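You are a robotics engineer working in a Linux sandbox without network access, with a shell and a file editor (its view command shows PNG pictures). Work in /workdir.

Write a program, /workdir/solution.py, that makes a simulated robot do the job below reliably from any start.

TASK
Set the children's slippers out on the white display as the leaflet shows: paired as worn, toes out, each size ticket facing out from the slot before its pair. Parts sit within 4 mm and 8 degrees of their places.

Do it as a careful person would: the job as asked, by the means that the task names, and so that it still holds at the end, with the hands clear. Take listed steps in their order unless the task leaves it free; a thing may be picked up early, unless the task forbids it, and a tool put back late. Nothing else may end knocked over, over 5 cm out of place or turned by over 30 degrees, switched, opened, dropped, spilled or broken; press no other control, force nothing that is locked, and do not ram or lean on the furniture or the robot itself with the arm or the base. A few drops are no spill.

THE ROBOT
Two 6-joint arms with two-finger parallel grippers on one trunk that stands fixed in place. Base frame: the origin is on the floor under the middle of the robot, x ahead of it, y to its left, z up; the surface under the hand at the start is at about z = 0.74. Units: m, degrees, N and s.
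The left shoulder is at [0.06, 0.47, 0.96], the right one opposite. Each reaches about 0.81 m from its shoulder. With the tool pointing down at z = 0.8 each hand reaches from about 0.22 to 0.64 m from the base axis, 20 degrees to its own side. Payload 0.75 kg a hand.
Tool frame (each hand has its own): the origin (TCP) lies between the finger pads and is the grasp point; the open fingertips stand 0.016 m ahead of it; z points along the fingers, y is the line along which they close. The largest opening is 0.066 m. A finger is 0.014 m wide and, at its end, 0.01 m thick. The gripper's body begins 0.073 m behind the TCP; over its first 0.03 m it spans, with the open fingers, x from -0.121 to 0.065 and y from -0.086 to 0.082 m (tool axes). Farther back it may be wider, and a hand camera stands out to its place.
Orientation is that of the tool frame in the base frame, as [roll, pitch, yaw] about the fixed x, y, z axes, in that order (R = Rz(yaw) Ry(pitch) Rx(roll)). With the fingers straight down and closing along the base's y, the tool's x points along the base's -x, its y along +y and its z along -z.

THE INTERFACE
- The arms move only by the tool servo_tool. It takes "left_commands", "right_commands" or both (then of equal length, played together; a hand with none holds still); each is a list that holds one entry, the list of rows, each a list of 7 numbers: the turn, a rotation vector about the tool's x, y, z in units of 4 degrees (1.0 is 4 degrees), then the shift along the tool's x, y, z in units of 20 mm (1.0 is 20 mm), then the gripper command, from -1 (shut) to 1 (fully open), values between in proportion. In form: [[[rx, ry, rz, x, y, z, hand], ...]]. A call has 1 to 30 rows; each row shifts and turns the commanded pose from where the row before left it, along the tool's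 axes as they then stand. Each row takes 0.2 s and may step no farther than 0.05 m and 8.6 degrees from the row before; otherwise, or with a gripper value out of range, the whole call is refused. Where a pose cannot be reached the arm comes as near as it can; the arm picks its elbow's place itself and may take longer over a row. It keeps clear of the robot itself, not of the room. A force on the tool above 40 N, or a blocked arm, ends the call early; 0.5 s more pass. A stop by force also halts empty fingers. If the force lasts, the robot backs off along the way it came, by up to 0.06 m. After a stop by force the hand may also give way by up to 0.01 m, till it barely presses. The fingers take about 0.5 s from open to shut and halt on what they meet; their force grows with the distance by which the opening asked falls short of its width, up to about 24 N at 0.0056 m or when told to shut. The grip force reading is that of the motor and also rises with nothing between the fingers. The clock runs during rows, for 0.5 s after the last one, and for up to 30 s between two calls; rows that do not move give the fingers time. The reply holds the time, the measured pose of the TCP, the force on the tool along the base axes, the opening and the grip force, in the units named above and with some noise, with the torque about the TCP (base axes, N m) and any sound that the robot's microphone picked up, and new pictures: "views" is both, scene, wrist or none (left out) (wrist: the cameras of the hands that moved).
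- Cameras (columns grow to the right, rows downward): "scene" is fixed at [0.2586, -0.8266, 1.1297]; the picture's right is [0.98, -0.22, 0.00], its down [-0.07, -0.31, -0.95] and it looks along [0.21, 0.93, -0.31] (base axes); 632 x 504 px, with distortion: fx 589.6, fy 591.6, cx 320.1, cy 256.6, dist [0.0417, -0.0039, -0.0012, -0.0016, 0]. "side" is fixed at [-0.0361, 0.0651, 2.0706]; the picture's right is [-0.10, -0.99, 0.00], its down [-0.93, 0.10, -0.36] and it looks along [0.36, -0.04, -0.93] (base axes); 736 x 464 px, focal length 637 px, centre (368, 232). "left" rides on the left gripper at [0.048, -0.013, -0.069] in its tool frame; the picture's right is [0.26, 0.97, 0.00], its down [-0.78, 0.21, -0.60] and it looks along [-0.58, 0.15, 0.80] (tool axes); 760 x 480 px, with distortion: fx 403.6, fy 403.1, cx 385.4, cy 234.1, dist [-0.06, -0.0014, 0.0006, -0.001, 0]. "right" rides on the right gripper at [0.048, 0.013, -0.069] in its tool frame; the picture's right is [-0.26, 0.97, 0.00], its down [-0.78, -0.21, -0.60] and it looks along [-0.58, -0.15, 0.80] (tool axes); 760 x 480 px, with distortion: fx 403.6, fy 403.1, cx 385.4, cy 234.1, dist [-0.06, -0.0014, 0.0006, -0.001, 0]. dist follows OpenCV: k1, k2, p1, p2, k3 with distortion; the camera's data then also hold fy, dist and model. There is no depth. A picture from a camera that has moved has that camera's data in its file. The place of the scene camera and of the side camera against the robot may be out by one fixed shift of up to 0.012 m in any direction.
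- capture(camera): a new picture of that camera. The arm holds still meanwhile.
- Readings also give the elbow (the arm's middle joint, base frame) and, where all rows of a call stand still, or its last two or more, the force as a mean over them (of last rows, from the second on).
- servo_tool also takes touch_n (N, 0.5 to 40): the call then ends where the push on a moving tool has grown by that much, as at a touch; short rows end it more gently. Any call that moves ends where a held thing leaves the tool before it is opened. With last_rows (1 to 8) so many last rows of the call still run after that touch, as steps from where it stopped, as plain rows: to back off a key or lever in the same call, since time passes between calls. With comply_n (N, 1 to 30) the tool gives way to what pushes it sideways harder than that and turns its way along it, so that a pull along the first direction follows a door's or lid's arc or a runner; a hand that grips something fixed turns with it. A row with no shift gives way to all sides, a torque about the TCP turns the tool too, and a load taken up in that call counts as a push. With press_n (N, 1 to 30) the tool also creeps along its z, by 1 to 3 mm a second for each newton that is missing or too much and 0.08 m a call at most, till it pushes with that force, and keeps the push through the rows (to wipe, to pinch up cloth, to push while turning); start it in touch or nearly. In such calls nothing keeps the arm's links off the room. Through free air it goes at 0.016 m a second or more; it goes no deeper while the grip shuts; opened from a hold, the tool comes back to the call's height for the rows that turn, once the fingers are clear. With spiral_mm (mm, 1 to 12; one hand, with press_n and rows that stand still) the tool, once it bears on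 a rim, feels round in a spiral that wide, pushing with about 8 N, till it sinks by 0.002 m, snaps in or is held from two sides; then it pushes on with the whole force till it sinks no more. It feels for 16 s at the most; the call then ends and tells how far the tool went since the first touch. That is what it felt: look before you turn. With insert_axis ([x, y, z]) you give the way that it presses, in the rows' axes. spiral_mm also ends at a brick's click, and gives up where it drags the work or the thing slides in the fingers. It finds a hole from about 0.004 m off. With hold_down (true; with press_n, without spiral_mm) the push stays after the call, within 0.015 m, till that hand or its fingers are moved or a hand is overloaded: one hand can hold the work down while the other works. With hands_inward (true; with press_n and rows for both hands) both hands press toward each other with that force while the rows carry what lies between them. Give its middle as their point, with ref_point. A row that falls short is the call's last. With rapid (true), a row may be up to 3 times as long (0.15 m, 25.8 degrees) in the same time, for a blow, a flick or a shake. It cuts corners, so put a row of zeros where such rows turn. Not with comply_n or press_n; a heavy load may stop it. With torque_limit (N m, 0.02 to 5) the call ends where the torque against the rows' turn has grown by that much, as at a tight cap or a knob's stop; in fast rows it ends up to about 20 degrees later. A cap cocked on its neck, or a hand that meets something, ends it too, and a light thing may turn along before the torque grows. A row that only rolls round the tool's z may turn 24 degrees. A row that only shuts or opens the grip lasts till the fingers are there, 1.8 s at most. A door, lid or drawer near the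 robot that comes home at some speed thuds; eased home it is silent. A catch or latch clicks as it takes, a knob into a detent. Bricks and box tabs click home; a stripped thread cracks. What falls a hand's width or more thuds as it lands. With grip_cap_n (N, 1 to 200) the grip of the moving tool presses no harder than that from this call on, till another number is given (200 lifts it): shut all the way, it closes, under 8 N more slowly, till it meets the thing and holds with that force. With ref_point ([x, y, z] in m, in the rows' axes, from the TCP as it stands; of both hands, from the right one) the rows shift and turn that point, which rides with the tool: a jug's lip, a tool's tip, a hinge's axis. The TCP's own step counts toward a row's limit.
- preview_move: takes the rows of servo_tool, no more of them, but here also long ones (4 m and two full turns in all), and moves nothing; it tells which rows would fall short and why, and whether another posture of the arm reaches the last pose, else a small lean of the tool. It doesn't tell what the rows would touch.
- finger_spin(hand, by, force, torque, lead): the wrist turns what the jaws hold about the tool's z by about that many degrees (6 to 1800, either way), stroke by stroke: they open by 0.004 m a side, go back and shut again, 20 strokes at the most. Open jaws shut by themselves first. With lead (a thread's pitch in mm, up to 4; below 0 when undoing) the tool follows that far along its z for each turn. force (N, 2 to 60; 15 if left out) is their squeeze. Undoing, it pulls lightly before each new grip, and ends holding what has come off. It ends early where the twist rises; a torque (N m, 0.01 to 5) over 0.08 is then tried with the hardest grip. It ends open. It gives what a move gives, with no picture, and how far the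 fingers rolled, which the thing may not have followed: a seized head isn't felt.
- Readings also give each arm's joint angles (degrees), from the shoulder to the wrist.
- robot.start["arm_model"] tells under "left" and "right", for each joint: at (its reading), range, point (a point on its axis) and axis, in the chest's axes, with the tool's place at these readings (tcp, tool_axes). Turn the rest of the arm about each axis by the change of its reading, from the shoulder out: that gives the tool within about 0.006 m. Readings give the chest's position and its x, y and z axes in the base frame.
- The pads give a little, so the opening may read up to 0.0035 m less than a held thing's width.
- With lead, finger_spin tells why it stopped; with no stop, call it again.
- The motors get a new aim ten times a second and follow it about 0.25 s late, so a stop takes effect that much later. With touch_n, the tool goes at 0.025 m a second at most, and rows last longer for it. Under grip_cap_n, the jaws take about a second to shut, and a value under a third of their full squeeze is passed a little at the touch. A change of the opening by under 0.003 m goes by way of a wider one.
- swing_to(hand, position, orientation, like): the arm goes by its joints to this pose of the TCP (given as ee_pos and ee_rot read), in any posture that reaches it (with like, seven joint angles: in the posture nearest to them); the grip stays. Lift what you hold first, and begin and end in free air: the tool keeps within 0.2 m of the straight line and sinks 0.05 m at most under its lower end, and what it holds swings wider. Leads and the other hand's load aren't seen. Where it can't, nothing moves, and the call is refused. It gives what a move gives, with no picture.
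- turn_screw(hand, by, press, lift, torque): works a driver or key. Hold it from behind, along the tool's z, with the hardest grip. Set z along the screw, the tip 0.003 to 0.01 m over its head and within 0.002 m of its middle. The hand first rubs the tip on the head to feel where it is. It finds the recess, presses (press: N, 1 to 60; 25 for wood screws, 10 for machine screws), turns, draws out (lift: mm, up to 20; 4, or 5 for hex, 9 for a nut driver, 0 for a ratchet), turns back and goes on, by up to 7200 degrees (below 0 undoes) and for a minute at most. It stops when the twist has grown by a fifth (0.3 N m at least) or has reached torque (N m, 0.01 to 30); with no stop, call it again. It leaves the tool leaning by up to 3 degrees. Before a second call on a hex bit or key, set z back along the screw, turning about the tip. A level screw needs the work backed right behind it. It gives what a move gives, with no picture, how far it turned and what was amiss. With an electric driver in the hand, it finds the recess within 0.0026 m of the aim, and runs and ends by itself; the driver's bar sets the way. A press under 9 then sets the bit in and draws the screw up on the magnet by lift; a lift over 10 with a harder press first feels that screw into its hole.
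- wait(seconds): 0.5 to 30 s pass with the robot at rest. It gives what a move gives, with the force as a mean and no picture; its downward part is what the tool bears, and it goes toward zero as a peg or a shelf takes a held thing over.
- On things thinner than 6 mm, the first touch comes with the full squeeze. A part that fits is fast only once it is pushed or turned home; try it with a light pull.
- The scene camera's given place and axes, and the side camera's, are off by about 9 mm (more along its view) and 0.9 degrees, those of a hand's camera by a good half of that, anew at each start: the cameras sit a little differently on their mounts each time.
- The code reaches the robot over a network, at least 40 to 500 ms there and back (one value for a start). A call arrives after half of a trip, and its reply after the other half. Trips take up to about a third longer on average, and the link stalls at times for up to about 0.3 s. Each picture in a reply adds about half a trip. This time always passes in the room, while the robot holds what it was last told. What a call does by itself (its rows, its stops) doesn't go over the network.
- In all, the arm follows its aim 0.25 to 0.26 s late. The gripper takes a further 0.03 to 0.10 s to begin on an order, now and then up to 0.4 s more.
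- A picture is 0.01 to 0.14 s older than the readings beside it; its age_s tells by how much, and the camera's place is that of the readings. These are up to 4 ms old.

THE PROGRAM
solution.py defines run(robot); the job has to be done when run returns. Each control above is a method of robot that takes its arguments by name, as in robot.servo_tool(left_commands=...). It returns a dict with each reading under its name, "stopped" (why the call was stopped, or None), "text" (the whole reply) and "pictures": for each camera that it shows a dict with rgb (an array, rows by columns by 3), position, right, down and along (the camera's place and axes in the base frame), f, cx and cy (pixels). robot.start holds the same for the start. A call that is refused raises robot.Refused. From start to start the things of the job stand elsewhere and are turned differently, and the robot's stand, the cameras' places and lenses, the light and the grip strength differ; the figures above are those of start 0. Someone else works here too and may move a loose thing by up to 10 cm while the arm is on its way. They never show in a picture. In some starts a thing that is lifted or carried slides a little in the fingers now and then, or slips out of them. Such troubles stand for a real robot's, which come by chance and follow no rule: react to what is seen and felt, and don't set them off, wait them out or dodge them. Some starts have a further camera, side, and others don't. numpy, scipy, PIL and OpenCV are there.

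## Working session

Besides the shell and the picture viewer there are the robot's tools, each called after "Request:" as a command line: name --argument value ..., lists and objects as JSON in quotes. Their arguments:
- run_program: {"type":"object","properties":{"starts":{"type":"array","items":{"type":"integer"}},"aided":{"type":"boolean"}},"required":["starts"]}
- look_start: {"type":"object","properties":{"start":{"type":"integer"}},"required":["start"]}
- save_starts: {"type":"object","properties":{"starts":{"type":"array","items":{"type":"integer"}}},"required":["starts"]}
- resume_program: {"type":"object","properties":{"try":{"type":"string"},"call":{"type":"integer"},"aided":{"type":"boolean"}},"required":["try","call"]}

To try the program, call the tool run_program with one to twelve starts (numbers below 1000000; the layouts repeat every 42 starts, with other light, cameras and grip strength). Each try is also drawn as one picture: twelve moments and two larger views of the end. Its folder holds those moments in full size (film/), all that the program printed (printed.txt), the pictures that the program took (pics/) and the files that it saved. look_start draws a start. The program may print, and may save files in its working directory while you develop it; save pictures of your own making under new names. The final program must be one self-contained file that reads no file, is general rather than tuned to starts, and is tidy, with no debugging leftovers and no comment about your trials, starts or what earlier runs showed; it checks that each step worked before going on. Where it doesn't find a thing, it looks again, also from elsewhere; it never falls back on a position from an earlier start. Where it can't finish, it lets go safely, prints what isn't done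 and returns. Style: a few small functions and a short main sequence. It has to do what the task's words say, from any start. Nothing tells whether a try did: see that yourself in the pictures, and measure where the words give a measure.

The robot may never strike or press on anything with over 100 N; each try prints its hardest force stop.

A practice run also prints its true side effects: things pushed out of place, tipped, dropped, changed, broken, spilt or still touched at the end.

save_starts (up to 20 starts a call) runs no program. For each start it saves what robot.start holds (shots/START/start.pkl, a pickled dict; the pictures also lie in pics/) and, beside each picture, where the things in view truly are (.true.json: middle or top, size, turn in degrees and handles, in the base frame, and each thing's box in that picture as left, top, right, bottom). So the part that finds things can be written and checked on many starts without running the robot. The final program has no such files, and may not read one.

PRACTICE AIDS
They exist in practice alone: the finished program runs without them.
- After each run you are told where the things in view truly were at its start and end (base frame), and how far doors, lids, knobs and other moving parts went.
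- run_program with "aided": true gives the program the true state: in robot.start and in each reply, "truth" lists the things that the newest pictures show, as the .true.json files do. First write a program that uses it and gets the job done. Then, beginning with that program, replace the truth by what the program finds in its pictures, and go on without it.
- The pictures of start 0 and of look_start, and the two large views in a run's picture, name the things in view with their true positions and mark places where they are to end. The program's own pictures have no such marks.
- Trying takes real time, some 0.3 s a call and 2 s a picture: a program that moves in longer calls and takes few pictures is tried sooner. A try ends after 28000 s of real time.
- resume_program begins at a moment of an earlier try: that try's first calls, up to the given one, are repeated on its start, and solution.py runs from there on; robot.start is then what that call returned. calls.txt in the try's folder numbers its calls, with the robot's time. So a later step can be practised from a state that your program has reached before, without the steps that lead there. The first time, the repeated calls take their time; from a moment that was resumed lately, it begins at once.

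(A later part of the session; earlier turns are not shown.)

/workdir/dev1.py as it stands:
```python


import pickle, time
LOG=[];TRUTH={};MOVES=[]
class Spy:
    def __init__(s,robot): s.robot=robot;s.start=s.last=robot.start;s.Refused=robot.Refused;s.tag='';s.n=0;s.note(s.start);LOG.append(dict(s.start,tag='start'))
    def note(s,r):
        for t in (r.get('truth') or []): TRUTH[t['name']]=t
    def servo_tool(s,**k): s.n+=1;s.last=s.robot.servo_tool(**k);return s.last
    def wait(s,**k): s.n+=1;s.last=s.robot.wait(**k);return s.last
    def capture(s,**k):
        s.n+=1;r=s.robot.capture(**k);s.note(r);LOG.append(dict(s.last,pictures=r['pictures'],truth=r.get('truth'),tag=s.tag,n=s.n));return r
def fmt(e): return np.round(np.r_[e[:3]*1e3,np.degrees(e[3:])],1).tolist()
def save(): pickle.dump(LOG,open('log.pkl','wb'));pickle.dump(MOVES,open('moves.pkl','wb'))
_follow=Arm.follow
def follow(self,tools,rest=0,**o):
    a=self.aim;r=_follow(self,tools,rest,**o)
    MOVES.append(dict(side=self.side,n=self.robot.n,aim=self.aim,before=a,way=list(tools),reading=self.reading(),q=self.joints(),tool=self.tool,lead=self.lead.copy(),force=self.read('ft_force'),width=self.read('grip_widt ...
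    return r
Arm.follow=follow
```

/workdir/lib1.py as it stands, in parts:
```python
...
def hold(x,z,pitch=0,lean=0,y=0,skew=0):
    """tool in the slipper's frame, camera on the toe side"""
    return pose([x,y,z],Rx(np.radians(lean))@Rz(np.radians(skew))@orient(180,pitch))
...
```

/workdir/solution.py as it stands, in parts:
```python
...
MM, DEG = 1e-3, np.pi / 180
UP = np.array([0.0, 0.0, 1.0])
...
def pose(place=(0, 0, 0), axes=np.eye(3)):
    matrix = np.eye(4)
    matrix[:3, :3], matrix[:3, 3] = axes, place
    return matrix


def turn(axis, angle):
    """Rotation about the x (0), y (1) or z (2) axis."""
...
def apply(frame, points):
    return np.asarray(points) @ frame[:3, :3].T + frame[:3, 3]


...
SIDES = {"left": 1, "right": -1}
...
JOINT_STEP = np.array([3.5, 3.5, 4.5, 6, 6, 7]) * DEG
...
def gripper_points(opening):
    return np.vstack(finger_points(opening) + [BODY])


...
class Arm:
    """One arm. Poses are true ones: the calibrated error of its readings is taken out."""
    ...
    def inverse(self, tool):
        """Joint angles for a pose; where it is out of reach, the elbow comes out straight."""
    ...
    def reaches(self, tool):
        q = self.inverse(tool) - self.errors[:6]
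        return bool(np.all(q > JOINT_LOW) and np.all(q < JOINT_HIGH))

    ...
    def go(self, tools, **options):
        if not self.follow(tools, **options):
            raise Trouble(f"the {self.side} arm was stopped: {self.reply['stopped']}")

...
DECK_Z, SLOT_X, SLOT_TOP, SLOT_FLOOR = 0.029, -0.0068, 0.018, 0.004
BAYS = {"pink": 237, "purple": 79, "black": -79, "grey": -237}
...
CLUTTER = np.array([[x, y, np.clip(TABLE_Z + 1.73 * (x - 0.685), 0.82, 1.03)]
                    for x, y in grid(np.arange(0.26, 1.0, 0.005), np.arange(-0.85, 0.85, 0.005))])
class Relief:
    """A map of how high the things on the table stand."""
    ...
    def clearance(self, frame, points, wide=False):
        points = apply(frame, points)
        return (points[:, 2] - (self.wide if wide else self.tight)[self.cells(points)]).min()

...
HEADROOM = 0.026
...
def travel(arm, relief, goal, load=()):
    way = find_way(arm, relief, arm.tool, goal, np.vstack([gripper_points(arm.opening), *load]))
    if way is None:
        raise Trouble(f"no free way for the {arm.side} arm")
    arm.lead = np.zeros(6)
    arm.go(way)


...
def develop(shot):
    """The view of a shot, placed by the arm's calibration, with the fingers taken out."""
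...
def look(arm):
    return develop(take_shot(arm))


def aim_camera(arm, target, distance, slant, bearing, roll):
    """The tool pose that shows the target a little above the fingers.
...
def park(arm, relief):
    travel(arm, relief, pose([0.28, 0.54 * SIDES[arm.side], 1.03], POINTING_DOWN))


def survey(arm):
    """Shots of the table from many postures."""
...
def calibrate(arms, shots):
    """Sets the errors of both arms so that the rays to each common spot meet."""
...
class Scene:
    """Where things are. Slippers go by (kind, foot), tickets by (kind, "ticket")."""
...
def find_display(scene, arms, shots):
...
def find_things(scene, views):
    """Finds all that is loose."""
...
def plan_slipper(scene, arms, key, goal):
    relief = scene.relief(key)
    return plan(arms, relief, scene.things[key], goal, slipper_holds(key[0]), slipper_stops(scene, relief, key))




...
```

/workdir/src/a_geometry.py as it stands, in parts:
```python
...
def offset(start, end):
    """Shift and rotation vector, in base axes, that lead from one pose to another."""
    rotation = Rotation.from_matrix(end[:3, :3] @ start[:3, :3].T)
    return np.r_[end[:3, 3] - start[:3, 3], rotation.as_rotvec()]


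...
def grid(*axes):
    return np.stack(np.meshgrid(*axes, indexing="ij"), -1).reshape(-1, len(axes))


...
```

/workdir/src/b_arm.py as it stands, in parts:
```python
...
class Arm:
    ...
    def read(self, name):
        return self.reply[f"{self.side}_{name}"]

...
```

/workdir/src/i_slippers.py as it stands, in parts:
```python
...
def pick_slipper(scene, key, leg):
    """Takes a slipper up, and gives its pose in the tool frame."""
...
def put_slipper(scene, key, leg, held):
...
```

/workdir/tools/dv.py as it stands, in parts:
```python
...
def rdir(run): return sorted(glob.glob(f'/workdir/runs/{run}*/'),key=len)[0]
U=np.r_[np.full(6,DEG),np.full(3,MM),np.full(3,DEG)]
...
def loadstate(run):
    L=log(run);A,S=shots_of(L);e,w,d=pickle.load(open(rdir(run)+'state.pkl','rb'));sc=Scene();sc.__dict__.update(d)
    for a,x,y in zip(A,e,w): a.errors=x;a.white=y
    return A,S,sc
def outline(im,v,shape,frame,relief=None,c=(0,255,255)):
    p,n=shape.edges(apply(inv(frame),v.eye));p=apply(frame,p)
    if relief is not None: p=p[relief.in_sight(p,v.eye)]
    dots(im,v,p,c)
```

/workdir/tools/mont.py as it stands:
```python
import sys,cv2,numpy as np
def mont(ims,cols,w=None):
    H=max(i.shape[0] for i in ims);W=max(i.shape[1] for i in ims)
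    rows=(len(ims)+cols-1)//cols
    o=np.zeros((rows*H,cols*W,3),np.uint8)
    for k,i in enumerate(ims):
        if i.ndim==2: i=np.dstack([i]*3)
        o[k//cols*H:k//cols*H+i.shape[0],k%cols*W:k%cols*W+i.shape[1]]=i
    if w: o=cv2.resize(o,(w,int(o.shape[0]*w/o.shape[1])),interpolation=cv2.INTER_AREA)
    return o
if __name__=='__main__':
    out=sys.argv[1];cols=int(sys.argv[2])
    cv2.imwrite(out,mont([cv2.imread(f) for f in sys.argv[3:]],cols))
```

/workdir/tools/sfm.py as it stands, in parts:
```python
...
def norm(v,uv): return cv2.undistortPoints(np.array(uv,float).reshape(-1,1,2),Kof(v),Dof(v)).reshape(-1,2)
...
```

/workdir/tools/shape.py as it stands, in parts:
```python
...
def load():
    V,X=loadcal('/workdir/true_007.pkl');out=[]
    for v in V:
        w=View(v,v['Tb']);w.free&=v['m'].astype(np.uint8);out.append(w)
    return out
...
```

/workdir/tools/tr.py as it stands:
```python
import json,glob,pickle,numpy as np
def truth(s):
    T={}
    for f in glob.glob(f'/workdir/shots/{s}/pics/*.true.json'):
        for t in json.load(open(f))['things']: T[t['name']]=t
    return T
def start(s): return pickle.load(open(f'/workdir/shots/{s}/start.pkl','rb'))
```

View /workdir/v/a.png

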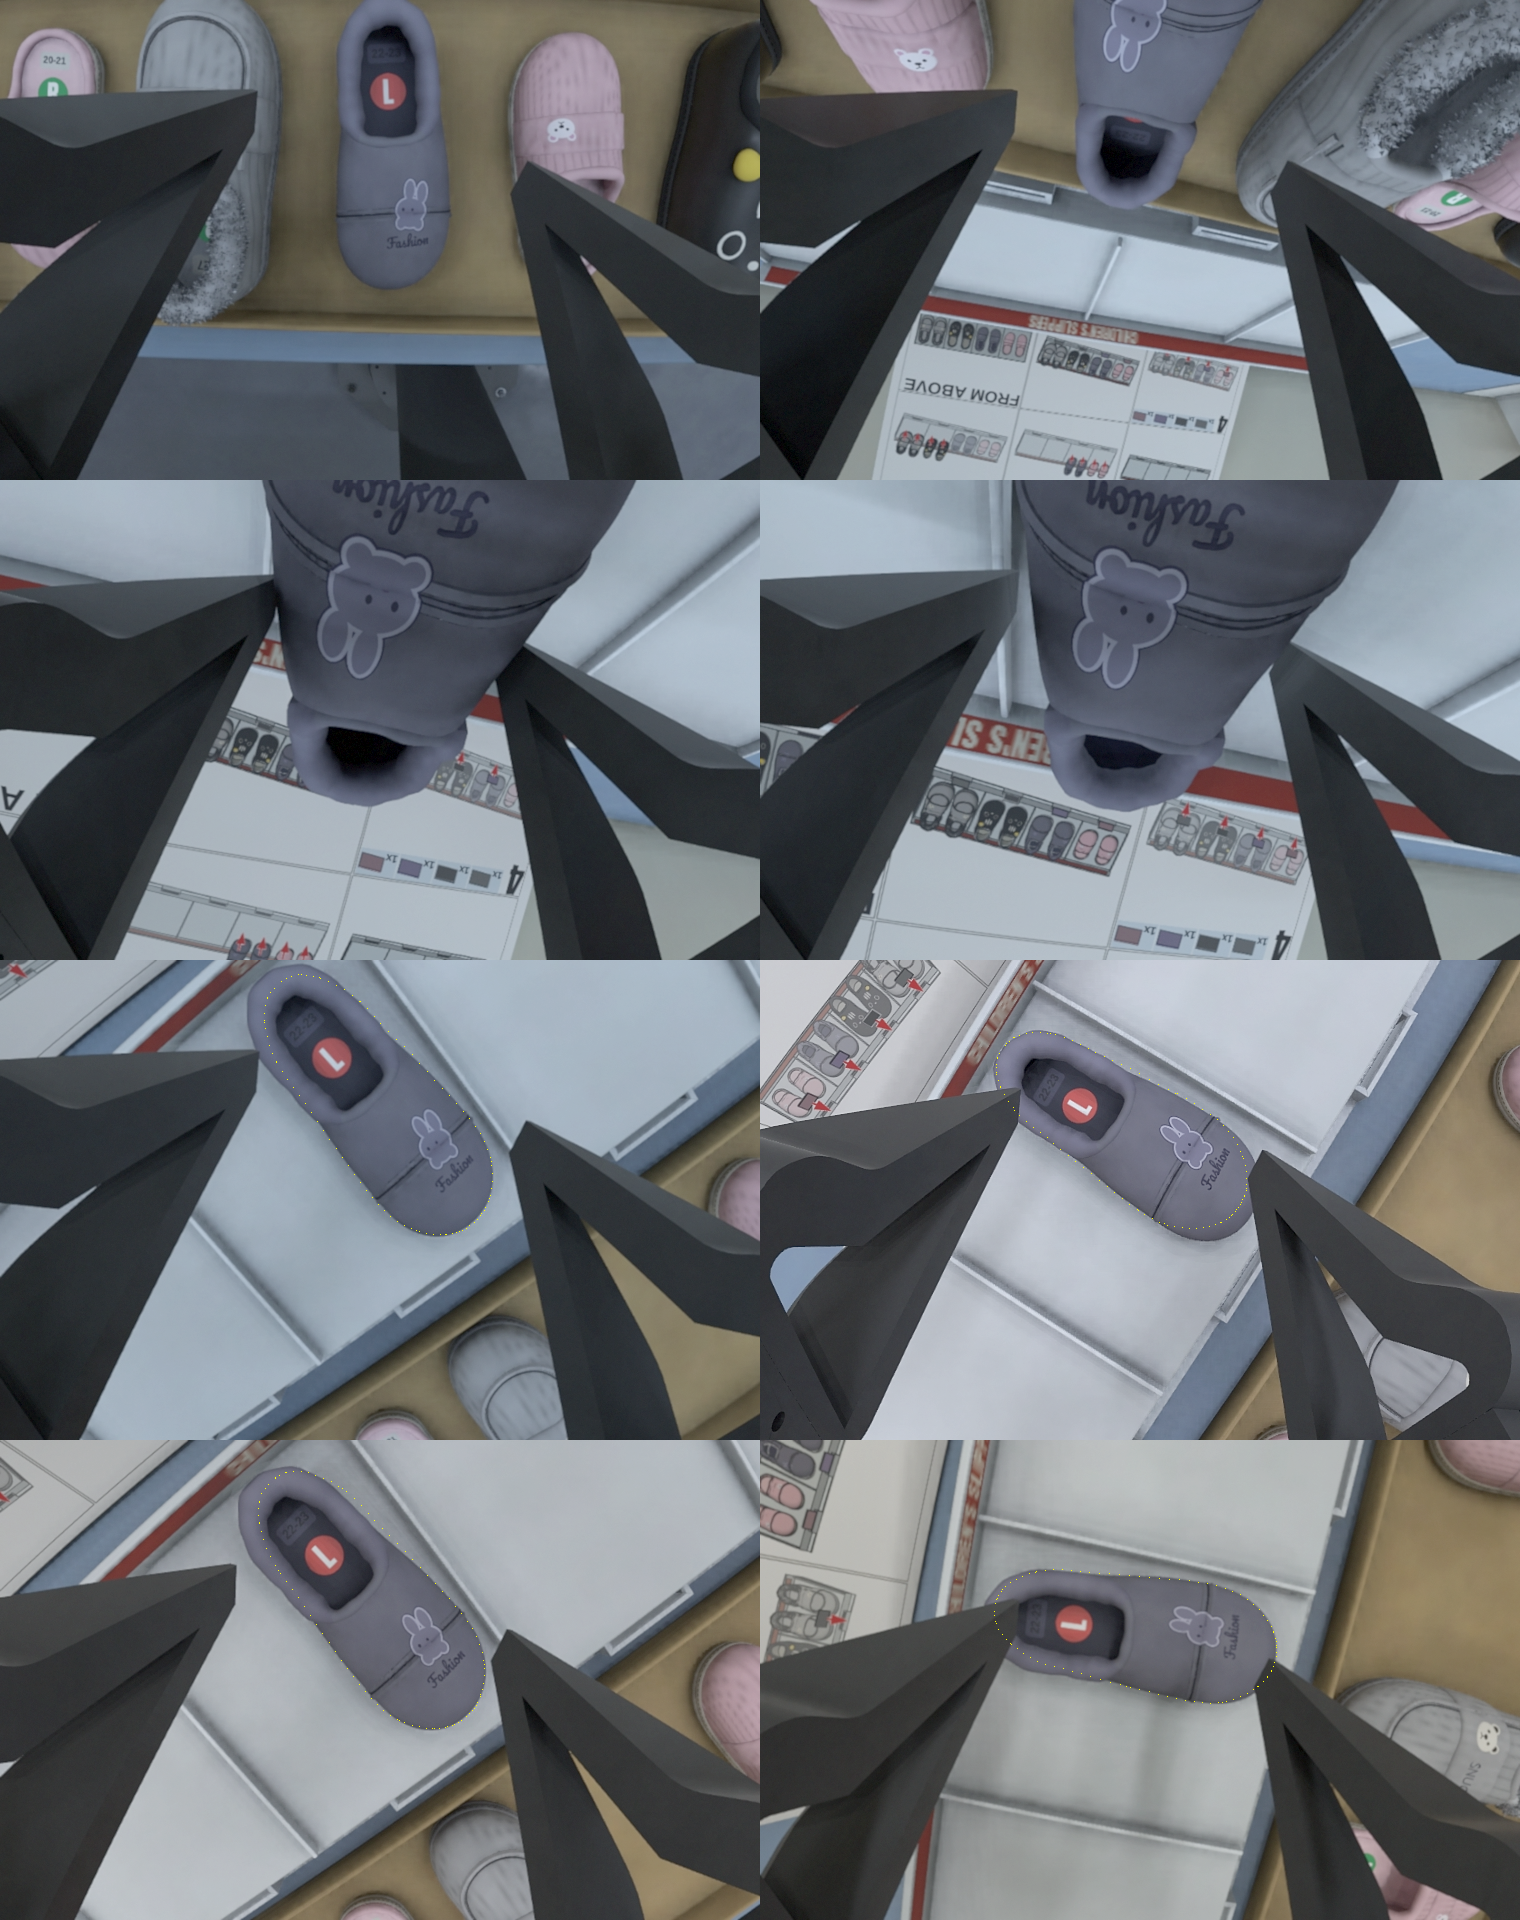

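```bash
cd /workdir; cat tools/shape.py tools/hull.py tools/mvs.py; python3 - <<'EOF'
import pickle
for f in ('hull.pkl','mvs.pkl'):
    d=pickle.load(open(f,'rb'));print(f,type(d))
    for k,v in list(d.items())[:3]: print(k,[getattr(x,'shape',x) for x in v] if isinstance(v,(tuple,list)) else getattr(v,'shape',v))
EOF
```

```text
import sys,pickle;sys.path.insert(0,'/workdir/tools')
exec(open('/workdir/src/a_geometry.py').read());exec(open('/workdir/src/c_vision.py').read())
from hull import frames,KINDS,loadcal,gam,mont
TB=np.array([-1,-.7,-.35,0,.35,.7,1]);TH=np.array([-1,-.75,-.4,-.24,-.12,.15,.5,.8,1])
def rings(p,side,n=45,m=28):
    L,z0,p1,p2,c=p[:5];b=p[5:12];g=p[12:21]
    t=-np.cos(np.linspace(.03,np.pi-.03,n))[:,None];phi=np.linspace(0,2*np.pi,m,endpoint=False)+np.pi/m
    e=2/np.interp(t,[-.3,0],[p1,p2]);s=np.sin(phi);e=np.where(s>0,e,.45)
    a=(1-t*t)**.42*PchipInterpolator(TB,b)(t);h=z0+(1-t*t)**.3*(PchipInterpolator(TH,g)(t)-z0)
    y=a*np.sign(np.cos(phi))*np.abs(np.cos(phi))**e+side*c*(t-.3)*np.abs(t-.3)*(t>.3);z=z0+np.where(s>0,h-z0,-z0)*np.abs(s)**e
    return np.dstack([t*L/2+0*y,y,z])*MM
P0={'pink':[139,9,3,2.5,0, 26,27,26,27,30,32,31, 18,18,22,32,41,38,33,32,30],
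 'purple':[150,9,3.2,2.5,0, 29,29,28,30,33,35,34, 52,50,44,44,47,43,39,38,36],
 'black':[161,12,3,2.5,0, 30,30,29,31,35,37,36, 55,51,45,46,50,47,44,43,40],
 'grey':[172,12,5,2.7,0, 36,35,31,33,37,38,37, 75,65,54,55,57,53,46,44,42]}
def load():
    V,X=loadcal('/workdir/true_007.pkl');out=[]
    for v in V:
        w=View(v,v['Tb']);w.free&=v['m'].astype(np.uint8);out.append(w)
    return out
def occluded(P,eye,others):
    """rough test against the tray rim and the other slippers' boxes"""
    d=eye-P;top=P+d*((.767-P[:,2])/d[:,2])[:,None]
    bad=(P[:,2]<.767)&((abs(top[:,0]-.3875)>.091)|(abs(top[:,1])>.393))
    for T,p in others:
        for s in np.arange(.01,.1,.008):
            Q=apply(inv(T),P+unit(d)*s)/MM;t=Q[:,0]/(p[0]/2);ok=abs(t)<1;t=t.clip(-.999,.999)
            bad|=ok&((abs(Q[:,1])/((1-t*t)**.42*np.interp(t,TB,p[5:12])+2))**2.7+(np.maximum(Q[:,2]-9,0)/((1-t*t)**.3*np.interp(t,TH,p[12:21])-6))**2.7<1)
    return bad
if __name__=='__main__':
    V=load();F=frames();P={k:np.array(v,float) for k,v in P0.items()};ims=[]
    for k in KINDS:
        F0={f:F[k,f].copy() for f in 'RL'}
        for reach in (4,3,2.5,2,1.5,1.5,1.2,1.2):
            A=[];B=[];W=[]
            for j,(f,side) in enumerate((('R',1),('L',-1))):
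                T=F[k,f];R=rings(P[k],side);lo=Loft(R);D=np.stack([(rings(P[k]+.05*e,side)-R)/.05 for e in np.eye(21)],-1).reshape(-1,3,21)
                others=[(F[kk],P[kk[0]]) for kk in F if kk!=(k,f) and norm(F[kk][:3,3]-T[:3,3])<.12]
                for v in V:
                    d=T[:3,3]-v.eye
                    if norm(d)>.36 or d@v.frame[:3,2]<.6*norm(d): continue
                    p,n=lo.edges(apply(inv(T),v.eye));pw,nw=apply(T,p),n@T[:3,:3].T
                    s,sure,seen,px=find_edges(v,pw,nw,reach*MM);w=sure*seen*~occluded(pw,v.eye,others);ok=w>0
                    if ok.sum()<10: continue
                    p,n,s,w,px=p[ok],n[ok],s[ok],w[ok],px[ok];idx=((p[:,None]-R.reshape(-1,3))**2).sum(2).argmin(1)
                    J=np.zeros((len(p),27));J[:,:21]=np.einsum('ni,nik->nk',n,D[idx])/MM;J[:,21+3*j:24+3*j]=np.c_[n[:,:2],np.cross(p,n)[:,2]*DEG/MM]
                    A.append(J);B.append(s/MM);W.append(w/(1+(s/(.5*reach*MM))**2))
            A,B,W=np.vstack(A),np.concatenate(B),np.concatenate(W)/100
            cur=np.r_[P[k]-P0[k],*[np.r_[(inv(F0[f])@F[k,f])[:2,3]/MM,heading(inv(F0[f])@F[k,f])/DEG] for f in 'RL']]
            pw=1/np.r_[1,3,.7,.5,2,[3]*7,[4]*9,[.25]*6]**2
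            x=np.linalg.solve(A.T@(A*W[:,None])+np.diag(pw),A.T@(W*B)-pw*cur)*1.3;P[k]+=x[:21]
            for j,f in enumerate('RL'): F[k,f]=F[k,f]@pose([*x[21+3*j:23+3*j]*MM,0],turn(2,x[23+3*j]*DEG))
        R=rings(P[k],1)/MM;print(k,len(B),'mad %.2f'%np.median(abs(B)),P[k].round(1).tolist(),cur[21:].round(1),np.ptp(R,axis=(0,1)).round(1))
    pickle.dump((P,F),open('/workdir/shape.pkl','wb'))
from ortho import *
from kin import pose,Rz
from tr import truth
KINDS=['pink','purple','black','grey']
def frames(s=0):
    F={}
    for n,t in truth(s).items():
        if 'foot' in n:
            w=n.split();c=t['centre'];F[w[2],w[1][0].upper()]=pose([c[0],c[1],.744],Rz(np.radians(t['yaw']-90)))
    return F
def bgmask(v):
    g=cv2.GaussianBlur(v['rgb'].astype(np.float32),(0,0),.6)+2;r,gr,b=g[...,0],g[...,1],g[...,2]
    return (((r-b>.45*r)&(gr>.62*r)&(gr<.9*r)&(r>16)&(r<125))|((b-r>.3*b)&(gr>1.18*r)&(b>40))).astype(np.float32)
if __name__=='__main__':
    V,X=loadcal('true_007.pkl');F=frames();H={}
    for v in V: v['bg']=bgmask(v)
    g=np.stack(np.meshgrid(np.arange(-92,93),np.arange(-40,41),np.arange(0,66),indexing='ij'),-1)*1e-3
    for k,T in F.items():
        P=g.reshape(-1,3)@T[:3,:3].T+T[:3,3];cnt=np.zeros(len(P))
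        for v in V:
            D=T[:3,3]-v['Tb'][:3,3]
            if np.linalg.norm(D)>.33 or D@v['Tb'][:3,2]<.6*np.linalg.norm(D): continue
            a=np.nonzero(cnt<3)[0];val,m,d,_=sample(v,P[a],v['bg'])
            top=P[a]-d*((P[a][:,2]-.768)/d[:,2])[:,None];free=(P[a][:,2]>.768)|((abs(top[:,0]-.3875)<.092)&(abs(top[:,1])<.394))
            cnt[a]+=(val>.5)*m*free
        H[k]=(cnt<2).reshape(g.shape[:3])
    pickle.dump(H,open('hull.pkl','wb'))
from hull import *
V,X=loadcal('true_007.pkl');F=frames();out={}
for v in V:
    g=np.log(cv2.cvtColor(v['rgb'],cv2.COLOR_RGB2GRAY).astype(np.float32)+10);v['g']=cv2.GaussianBlur(g,(0,0),.7)
xy=np.stack(np.meshgrid(np.arange(-92,92.1,.5),np.arange(-40,40.1,.5),indexing='ij'),-1)*1e-3
B=lambda a,s:cv2.GaussianBlur(a,(0,0),s)
for k,T in F.items():
    W=[]
    for v in V:
        D=T[:3,3]+[0,0,.03]-v['Tb'][:3,3];d=np.linalg.norm(D)
        if d<.30 and D@v['Tb'][:3,2]>.68*d and -D[2]/d>.55: W.append((v,D/d))
    pairs=[(i,j) for i in range(len(W)) for j in range(i) if np.cos(.6)<W[i][1]@W[j][1]<np.cos(.12)]
    S=[];C=[]
    for z in np.arange(0,64)*1e-3:
        P=np.dstack([xy,np.full(xy.shape[:2],z)])@T[:3,:3].T+T[:3,3];I=[]
        for v,_ in W:
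            val,m,_,_=sample(v,P,v['g']);a=val-B(val,4);I.append((a/np.sqrt(B(a*a,4)+.012**2)*m,m))
        n=sum(I[i][1]&I[j][1] for i,j in pairs);S.append(B((sum(I[i][0]*I[j][0] for i,j in pairs)/(n+3)).astype(np.float32),3))
    S=np.array(S);z=S.argmax(0);P=np.dstack([xy,z*1e-3])@T[:3,:3].T+T[:3,3]
    out[k]=(S.astype(np.float16),composite([w[0] for w in W],P,p=10));print(k,len(W),len(pairs))
pickle.dump(out,open('mvs.pkl','wb'))
hull.pkl <class 'dict'>
('pink', 'R') (185, 81, 66)
('pink', 'L') (185, 81, 66)
('purple', 'R') (185, 81, 66)
mvs.pkl <class 'dict'>
('pink', 'R') [(64, 369, 161), (369, 161, 3)]
('pink', 'L') [(64, 369, 161), (369, 161, 3)]
('purple', 'R') [(64, 369, 161), (369, 161, 3)]
```

```bash
cd /workdir
cat > /tmp/head.py <<'EOF'
def begin(robot):
    robot=Spy(robot);arms=[Arm(robot,s) for s in SIDES];scene=Scene()
    for arm in arms: park(arm,Relief([CLUTTER]))
    shots=[s for arm in arms for s in survey(arm)]
    t=time.time();print('cal',calibrate(arms,shots)*403)
    find_display(scene,arms,shots);find_things(scene,[develop(s) for s in shots]);print(len(scene.things),'things',time.time()-t)
    pickle.dump(([a.errors for a in arms],[a.white for a in arms],scene.__dict__),open('state.pkl','wb'))
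    return robot,arms,scene
def room(scene,arms,arm):
    for other in arms:
        if other is not arm and (abs(other.tool[1,3])<.5 or other.tool[0,3]>.3): park(other,scene.relief())
def legs_do(scene,arms,key,legs):
    for leg in legs:
        robot=leg.arm.robot;z=leg.hold.frame[:3,2];print(key,leg.arm.side,'%d/%d'%(round(np.degrees(np.arcsin(-z[0]))),round(np.degrees(np.arctan2(z[1],-z[2])))),'call',robot.n,robot.last['time_s'])
        room(scene,arms,leg.arm);robot.tag='pre';put_slipper(scene,key,leg,pick_slipper(scene,key,leg))
EOF
cat > /tmp/run1.py <<'EOF'
SEEN=.35
def run(robot):
    try:
        robot,arms,scene=begin(robot)
        K=[('purple','left'),('pink','right'),('black','right'),('grey','right')]
        for key in K:
            goal=scene.display@pose([.085,BAYS[key[0]]*MM,DECK_Z],turn(2,np.pi))
            legs_do(scene,arms,key,plan_slipper(scene,arms,key,goal)[1])
        relief=scene.relief();pts=gripper_points(.066)
        for arm in arms:
            room(scene,arms,arm);arm.opening=.066;T=[]
            for key in K:
                target=scene.things[key][:3,3]+.025*UP
                for slant,bearing in [(0,0)]+[(s,b) for s,st in ((22,90),(42,45),(62,45)) for b in range(0,360,st)]:
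                    c=[]
                    for dist in (.2,.24):
                      for roll in range(0,360,15):
                        tool=aim_camera(arm,target,dist,slant*DEG,bearing*DEG,roll*DEG)
                        if arm.reaches(tool) and relief.clearance(tool,pts,wide=True)>HEADROOM:
                            cam=tool@arm.lens_mount;e=apply(inv(cam),apply(scene.things[key],[[.08,0,.02],[-.08,0,.04]]));d=e[0,:2]/e[0,2]-e[1,:2]/e[1,2]
                            c.append((abs(d[0])+3*dist,len(c),tool))
                    if c: T.append((key,min(c)[2]))
            print(arm.side,len(T),'views')
            while T:
                q=arm.inverse(arm.tool);key,tool=T.pop(int(np.argmin([np.abs((arm.inverse(t)-q)/JOINT_STEP).max() for _,t in T])))
                try: travel(arm,relief,tool)
                except Trouble as e: print(e);continue
                arm.go([],rest=2);robot.tag='tour'+key[0];look(arm)
        pickle.dump(scene.things,open('things.pkl','wb'))
    except Trouble as e: print('TROUBLE',e)
    finally: save()
EOF
cat src/[a-y]_*.py dev1.py /tmp/head.py /tmp/run1.py > solution.py
```

```text
(no output)
```

Request:
run_program --starts '[11,32]' --aided true

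```text
start 11: the program ran to its end; ended at 196 s after 102 calls; force stops 0; side effects: none; picture: runs/019_start11/film.png
truly, at the start (base frame, m): small right-foot pink mule middle [0.366, 0.265, 0.765], turned -95.0 degrees; small left-foot pink mule middle [0.367, -0.026, 0.765], turned 96.0 degrees; pink size ticket middle [0.627, -0.33, 0.767], turned -103.0 degrees; small right-foot purple rabbit slipper middle [0.367, -0.219, 0.768], turned 85.0 degrees; small left-foot purple rabbit slipper middle [0.366, 0.072, 0.768], turned -86.0 degrees; purple size ticket middle [0.557, -0.314, 0.767], turned -103.0 degrees; small right-foot black cat slipper middle [0.367, -0.123, 0.769], turned -93.0 degrees; small left-foot black cat slipper middle [0.365, 0.362, 0.77], turned 94.0 degrees; black size ticket middle [0.662, -0.339, 0.767], turned -103.0 degrees; small right-foot grey bear slipper middle [0.366, 0.169, 0.773], turned 88.0 degrees; small left-foot grey bear slipper middle [0.367, -0.316, 0.773], turned -88.0 degrees; grey size ticket middle [0.592, -0.322, 0.767], turned -103.0 degrees; long carton tray middle [0.366, 0.023, 0.753], turned -90.0 degrees; red-dot baby slipper middle [0.36, 0.475, 0.756], turned -87.0 degrees; ticket holder middle [0.609, -0.326, 0.75], turned -103.0 degrees
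truly, at the end (base frame, m): small right-foot pink mule middle [0.366, 0.265, 0.765], turned -95.0 degrees; small left-foot pink mule middle [0.367, -0.026, 0.765], turned 96.0 degrees; pink size ticket middle [0.627, -0.33, 0.767], turned -103.0 degrees; small right-foot purple rabbit slipper middle [0.367, -0.219, 0.768], turned 85.0 degrees; small left-foot purple rabbit slipper middle [0.36, 0.081, 0.768], turned -87.0 degrees; purple size ticket middle [0.557, -0.314, 0.767], turned -103.0 degrees; small right-foot black cat slipper middle [0.367, -0.123, 0.769], turned -93.0 degrees; small left-foot black cat slipper middle [0.365, 0.362, 0.77], turned 94.0 degrees; black size ticket middle [0.662, -0.339, 0.767], turned -103.0 degrees; small right-foot grey bear slipper middle [0.366, 0.169, 0.773], turned 88.0 degrees; small left-foot grey bear slipper middle [0.367, -0.316, 0.773], turned -88.0 degrees; grey size ticket middle [0.592, -0.322, 0.767], turned -103.0 degrees; long carton tray middle [0.366, 0.023, 0.753], turned -90.0 degrees; yellow scent wick middle [0.41, -0.55, 0.762], turned 90.0 degrees; green scent jar middle [0.4, -0.64, 0.77], turned -91.0 degrees; purple scent wick middle [0.495, -0.55, 0.762], turned 90.0 degrees
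truly, parts that move: pink gift box right front ear turns from 90 (shut) to 0 (open) degrees: -0 at the start, -0 to -0 on the way, -0 at the end; pink gift box right inner wall turns from 90 (shut) to 0 (open) degrees: 0 at the start, 0 to 0 on the way, 0 at the end; pink gift box right wall top turns from 90 (shut) to 0 (open) degrees: 0 at the start, 0 to 0 on the way, 0 at the end; pink gift box right back ear turns from 90 (shut) to 0 (open) degrees: 0 at the start, 0 to 0 on the way, 0 at the end; pink gift box right outer wall turns from 90 (shut) to 0 (open) degrees: 0 at the start, 0 to 0 on the way, 0 at the end
cal 0.28997973499819674
12 things 57.95871305465698
('purple', 'left') left 12/0 call 84 143.8
  at [-1.4, 3.6, -4.7, 0.4, 0.3, 0.0]
  gripped 0.0573 [-2.0, 4.2, -4.7, 0.6, 0.4, -0.0]
TROUBLE the left arm was stopped: stopped in row 8 (left hand): the held thing left the tool; the commanded pose is now the measured one

start 32: the program ran to its end; ended at 267 s after 142 calls; force stops 0; side effects: none; picture: runs/019_start32/film.png
truly, at the start (base frame, m): small right-foot pink mule middle [0.37, 0.188, 0.765], turned -95.0 degrees; small left-foot pink mule middle [0.37, -0.103, 0.765], turned 96.0 degrees; pink size ticket middle [0.684, -0.387, 0.767], turned -88.0 degrees; small right-foot purple rabbit slipper middle [0.37, -0.296, 0.768], turned 85.0 degrees; small left-foot purple rabbit slipper middle [0.37, -0.005, 0.768], turned -86.0 degrees; purple size ticket middle [0.612, -0.39, 0.767], turned -88.0 degrees; small right-foot black cat slipper middle [0.37, -0.2, 0.769], turned -93.0 degrees; small left-foot black cat slipper middle [0.37, 0.285, 0.77], turned 94.0 degrees; black size ticket middle [0.72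, -0.386, 0.767], turned -88.0 degrees; small right-foot grey bear slipper middle [0.37, 0.092, 0.773], turned 88.0 degrees; small left-foot grey bear slipper middle [0.37, -0.393, 0.773], turned -88.0 degrees; grey size ticket middle [0.648, -0.389, 0.767], turned -88.0 degrees; long carton tray middle [0.37, -0.054, 0.753], turned -90.0 degrees; ticket holder middle [0.666, -0.388, 0.75], turned -88.0 degrees; red-dot baby slipper middle [0.36, 0.425, 0.756], turned -87.0 degrees; yellow scent wick middle [0.41, -0.6, 0.762], turned 90.0 degrees
truly, at the end (base frame, m): small right-foot pink mule middle [0.597, 0.262, 0.791], turned -93.0 degrees; small left-foot pink mule middle [0.37, -0.103, 0.765], turned 96.0 degrees; pink size ticket middle [0.684, -0.387, 0.767], turned -88.0 degrees; small right-foot purple rabbit slipper middle [0.37, -0.296, 0.768], turned 85.0 degrees; small left-foot purple rabbit slipper middle [0.598, 0.108, 0.794], turned -88.0 degrees; purple size ticket middle [0.612, -0.39, 0.767], turned -88.0 degrees; small right-foot black cat slipper middle [0.391, -0.171, 0.781], turned -95.0 degrees; small left-foot black cat slipper middle [0.37, 0.285, 0.77], turned 94.0 degrees; black size ticket middle [0.72, -0.386, 0.767], turned -88.0 degrees; small right-foot grey bear slipper middle [0.37, 0.092, 0.773], turned 88.0 degrees; small left-foot grey bear slipper middle [0.37, -0.393, 0.773], turned -88.0 degrees; grey size ticket middle [0.648, -0.389, 0.767], turned -88.0 degrees; long carton tray middle [0.37, -0.054, 0.753], turned -90.0 degrees; pink gift box right front ear middle [0.312, 0.583, 0.741], turned to -0.0 degrees (shut 90.0, open 0.0); red-dot baby slipper middle [0.36, 0.425, 0.756], turned -87.0 degrees; pink gift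 box right wall top middle [0.403, 0.542, 0.741], turned to 0.0 degrees (shut 90.0, open 0.0)
truly, parts that move: pink gift box right front ear turns from 90 (shut) to 0 (open) degrees: -0 at the start, -0 to -0 on the way, -0 at the end; pink gift box right wall top turns from 90 (shut) to 0 (open) degrees: 0 at the start, 0 to 0 on the way, 0 at the end; pink gift box right inner wall turns from 90 (shut) to 0 (open) degrees: 0 at the start, 0 to 0 on the way, 0 at the end; pink gift box right outer wall turns from 90 (shut) to 0 (open) degrees: 0 at the start, 0 to 0 on the way, 0 at the end; pink gift box right back ear turns from 90 (shut) to 0 (open) degrees: 0 at the start, 0 to 0 on the way, 0 at the end; pink gift box right lid wing turns from 90 (shut) to 0 (open) degrees: 0 at the start, 0 to 0 on the way, 0 at the end
cal 0.2954854981264253
12 things 58.2026743888855
('purple', 'left') left 24/0 call 84 147.5
  at [-0.4, -0.7, -0.5, 0.0, 0.2, 0.1]
  gripped 0.0566 [0.6, -2.5, 0.2, -0.5, -0.1, 0.1]
  put [0.0, 0.4, 0.3, 0.0, -0.0, -0.1] 0.0566
  result [-1.2, 2.2, -0.0, -0.0, 0.0, -2.3]
('pink', 'right') left 0/0 call 105 211.5
  at [0.1, 0.4, 0.2, 0.1, -0.1, 0.1]
  gripped 0.0528 [0.2, 0.5, -0.6, 0.1, -0.1, 0.3]
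  put [-0.7, -0.0, 1.1, 0.2, 0.4, -0.2] 0.0528
  result [-1.3, 0.5, -0.1, -0.0, 0.0, -0.2]
('black', 'right') right 34/0 call 127 240.8
  at [-0.7, -0.1, 1.1, -0.0, 0.1, 0.0]
  gripped 0.0583 [-0.3, 0.5, 1.4, 0.1, -0.1, -0.2]
TROUBLE the right arm was stopped: stopped in row 13 (right hand): the held thing left the tool; the commanded pose is now the measured one
```

```bash
cd /workdir; cat >> tools/dv.py <<'EOF'
def moves(run,a=0,b=9999):
    for m in pickle.load(open(rdir(run)+'moves.pkl','rb')):
        if a<=m['n']<=b: print(m['n'],m['side'][0],m['t'],len(m['way']),'goal',(m['way'][-1][:3,3]*1e3).round(1) if m['way'] else '-','err',(offset(m['way'][-1],m['tool'])/U[6:]).round(1) if m['way'] else (m['tool'][:3,3]*1e3).round(1),'lead',(m['lead'][:3]*1e3).round(1),'F',m['force'],m['width'],(m['stopped'] or '')[:60])
EOF
python3 - <<'EOF'
exec(open('/workdir/tools/dv.py').read())
moves('019_start11',85);print();moves('019_start32',127)
EOF
tail -n 5 runs/019_start11/calls.txt | cut -c1-400; ls runs/019_start11/film
```

```text
85 l 178.9 22 goal [375.1  70.8 892.9] err [ 0.4 -2.   1.5  0.2 -0.5 -0.2] lead [0. 0. 0.] F [-11.1, 10.3, -0.9] 0.0657 
86 l 179.9 0 goal - err [375.8  68.5 894. ] lead [0. 0. 0.] F [-10.9, 10.1, -1.8] 0.0657 
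88 l 182.8 10 goal [348.9  69.6 849.4] err [ 0.9  0.4 -9.   1.1  0.6  0.2] lead [0. 0. 0.] F [5.8, -9.5, -1.8] 0.0657 
90 l 183.7 1 goal [353.9  69.7 824.9] err [ 2.  -3.   4.3 -0.1 -0.4 -0. ] lead [0. 0. 0.] F [0.1, 0.0, 1.8] 0.0657 
91 l 184.7 2 goal [358.   69.8 805.3] err [-1.1 -1.   0.8 -0.2 -0.3  0. ] lead [-2.   3.  -4.3] F [0.7, -1.4, 1.9] 0.0657 
92 l 185.5 1 goal [358.   69.8 805.3] err [-0.2  2.  -1.8  0.2  0.   0. ] lead [-1.1  4.  -4.1] F [-1.8, 2.6, 1.8] 0.0657 
93 l 186.2 1 goal [358.   69.8 805.3] err [-0.2  3.  -3.5  0.3  0.4  0. ] lead [-0.6  2.  -4. ] F [-2.5, 3.1, 1.4] 0.0657 
94 l 187.0 1 goal [358.   69.8 805.3] err [ 1.7  1.6 -3.4  0.1  0.   0.2] lead [ 0.3 -0.9 -3.9] F [-3.0, 4.2, 1.8] 0.0657 
95 l 187.8 1 goal [358.   69.8 805.3] err [ 0.4  0.4 -3.6  0.   0.   0.2] lead [-0.7 -2.5 -4.1] F [-4.3, 6.4, 2.2] 0.0657 
96 l 188.7 2 goal [363.1  69.8 780.8] err [-1.5 -1.2  0.3  0.3  0.2 -0. ] lead [-1.  -2.9 -0.5] F [-4.4, 5.4, 2.4] 0.0657 
97 l 189.5 1 goal [363.1  69.8 780.8] err [ 1.6 -1.4  0.6 -0.1 -0.  -0. ] lead [ 0.4 -1.7 -0.2] F [-3.8, 5.1, 1.7] 0.0657 
98 l 190.3 1 goal [363.1  69.8 780.8] err [ 1.7 -2.3  0.3 -0.4 -0.2 -0.1] lead [-1.3 -0.3 -0.6] F [2.4, -3.3, 0.3] 0.0657 
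99 l 191.1 1 goal [363.1  69.8 780.8] err [ 1.3 -0.9 -1.2 -0.2 -0.2 -0. ] lead [-2.9  2.  -0.9] F [1.6, -3.6, -0.7] 0.0657 
100 l 191.8 1 goal [363.1  69.8 780.8] err [-1.4  3.6 -4.7  0.4  0.3  0. ] lead [-3.9  2.9 -1.1] F [3.9, -5.1, -1.5] 0.0657 
101 l 193.5 0 goal - err [361.1  74.  776.2] lead [-3.9  2.9 -1.1] F [2.3, -3.6, 0.1] 0.0573 
102 l 195.7 16 goal [592.1 154.4 845.9] err [-218.8  -84.4  -10.1    1.7    1.     0.1] lead [0. 0. 0.] F [6.1, -10.3, -2.5] 0.0 stopped in row 8 (left hand): the held thing left the tool; 

128 l 246.4 22 goal [ 280.  540. 1030.] err [-0.7 -0.7 -3.8 -1.5  0.3  0.1] lead [0. 0. 0.] F [4.5, 1.6, 1.3] 0.0658 
129 r 250.6 17 goal [ 390.2 -195.   892.6] err [-0.5 -1.9  1.7 -0.1 -0.4  0.5] lead [0. 0. 0.] F [-8.0, -5.5, -1.1] 0.0661 
130 r 251.6 0 goal - err [ 390.  -196.7  893.9] lead [0. 0. 0.] F [-8.2, -5.3, -0.5] 0.0661 
132 r 255.8 13 goal [ 332.2 -193.2  842.8] err [ 3.9 -0.4 -2.4 -0.8 -0.  -0.3] lead [0. 0. 0.] F [3.4, 4.6, -2.8] 0.0661 
134 r 257.0 2 goal [ 346.2 -193.3  822.1] err [ 0.8 -1.8  2.3 -0.4 -0.  -0. ] lead [0. 0. 0.] F [-3.7, -3.8, 2.4] 0.0661 
135 r 258.0 2 goal [ 357.4 -193.4  805.5] err [ 0.1 -0.8 -1.5 -0.  -0.3  0.1] lead [-0.8  1.8 -2.3] F [-2.9, -3.5, 2.9] 0.0661 
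136 r 258.8 1 goal [ 357.4 -193.4  805.5] err [ 1.5  1.1 -0.4  0.2 -0.2  0.2] lead [-0.2  2.5 -1.8] F [-3.0, -4.8, 1.5] 0.0661 
137 r 259.7 1 goal [ 357.4 -193.4  805.5] err [ 1.7  1.5 -0.3  0.2 -0.2  0.2] lead [-1.   1.4 -2.4] F [-0.4, -1.2, 0.4] 0.0661 
138 r 260.5 1 goal [ 357.4 -193.4  805.5] err [ 0.9  0.6 -1.2  0.2  0.1 -0.2] lead [-1.9 -0.1 -3. ] F [-0.5, -1.9, 0.6] 0.0661 
139 r 261.5 2 goal [ 371.4 -193.5  784.8] err [-2.  -2.1  1.3 -0.2  0.2 -0.1] lead [-2.8 -0.7 -1.8] F [-3.6, -5.0, 4.6] 0.0661 
140 r 262.4 1 goal [ 371.4 -193.5  784.8] err [-0.7 -0.1  1.1 -0.   0.1  0. ] lead [-2.1  1.4 -1.3] F [-2.5, -4.9, 2.8] 0.0661 
141 r 263.7 0 goal - err [ 371.  -193.   786.2] lead [-2.1  1.4 -1.3] F [-3.8, -4.8, 3.7] 0.0583 
142 r 267.0 27 goal [595.8 -45.6 857. ] err [-139.6  -79.8    6.8   -1.8   -1.9   -2.5] lead [0. 0. 0.] F [5.0, 6.8, -2.7] 0.0268 stopped in row 13 (right hand): the held thing left the tool
98 190.3 s servo_tool
99 191.1 s servo_tool
100 191.8 s servo_tool
101 193.5 s servo_tool
102 195.7 s servo_tool
00_0s.png
01_15s.png
02_34s.png
03_47s.png
04_62s.png
05_77s.png
06_94s.png
07_107s.png
08_122s.png
09_137s.png
10_179s.png
11_196s.png
```

View /workdir/runs/019_start32/film.png

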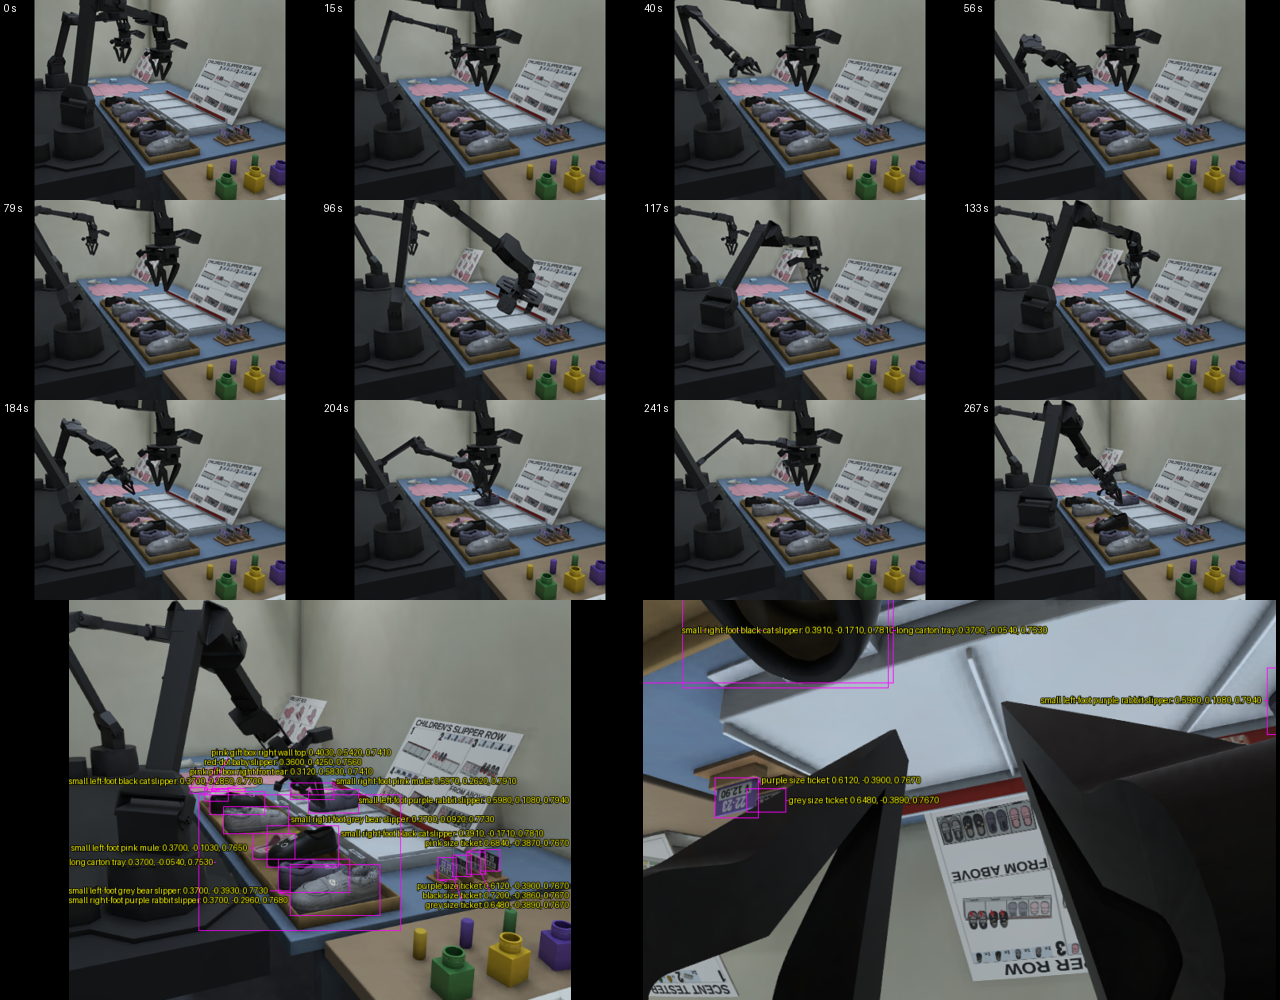

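```bash
cd /workdir; cat > /tmp/t.py <<'EOF'
exec(open('/workdir/tools/dv.py').read())
import matplotlib;matplotlib.use('Agg');import matplotlib.pyplot as plt
runs=['018_start0','018_start7','018_start15','018_start21','019_start11','019_start32']
fig,ax=plt.subplots(6,3,figsize=(18,16))
for ri,run in enumerate(runs):
    A,S,sc=loadstate(run);A={a.side:a for a in A};M=pickle.load(open(rdir(run)+'moves.pkl','rb'))
    for side in A:
        a=A[side];D=[];prev=None
        for m in M:
            if m['side']!=side or m['stopped']: continue
            qc=a.inverse(m['aim']);q=a.inverse(m['reading']);
            if m['way']:
                qb=a.inverse(m['before']) if len(m['way'])<3 else qc-(a.inverse(m['way'][-1])-a.inverse(m['way'][-3]))
                d=qc-qb
            D.append(np.r_[qc-q,d,q,len(m['way']),norm((m['reading'][:3,3]-a.shoulder)[:2]),q-m['q']])
        D=np.array(D);s=np.abs(D[:,6:12])>1.2*DEG
        print(run,side,'dead',[round(float(np.median((D[s[:,j],j]*np.sign(D[s[:,j],6+j])))/DEG),2) for j in range(6)],'bias',[round(float((np.median(D[s[:,j]&(D[:,6+j]>0),j])+np.median(D[s[:,j]&(D[:,6+j]<0),j]))/2/DEG),2) for j in range(6)],np.abs(D[:,20:]).max(0)/DEG)
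        if ri in(0,4,5):
          for j in range(6):
            x=ax[j,(0,0,0,0,1,2)[ri]];w=D[:,18]>0
            x.scatter(np.arcsinh(D[w,6+j]/DEG),D[w,j]/DEG,s=12,c='b' if side=='left' else 'r');x.scatter(np.arcsinh(D[~w,6+j]/DEG),D[~w,j]/DEG,s=22,marker='x',c='b' if side=='left' else 'r');x.grid(True)
plt.tight_layout();plt.savefig('v/a.png',dpi=80)
EOF
python3 /tmp/t.py
```

```text
Traceback (most recent call last):
  File "/tmp/t.py", line 2, in <module>
    import matplotlib;matplotlib.use('Agg');import matplotlib.pyplot as plt
    ^^^^^^^^^^^^^^^^^
ModuleNotFoundError: No module named 'matplotlib'
```

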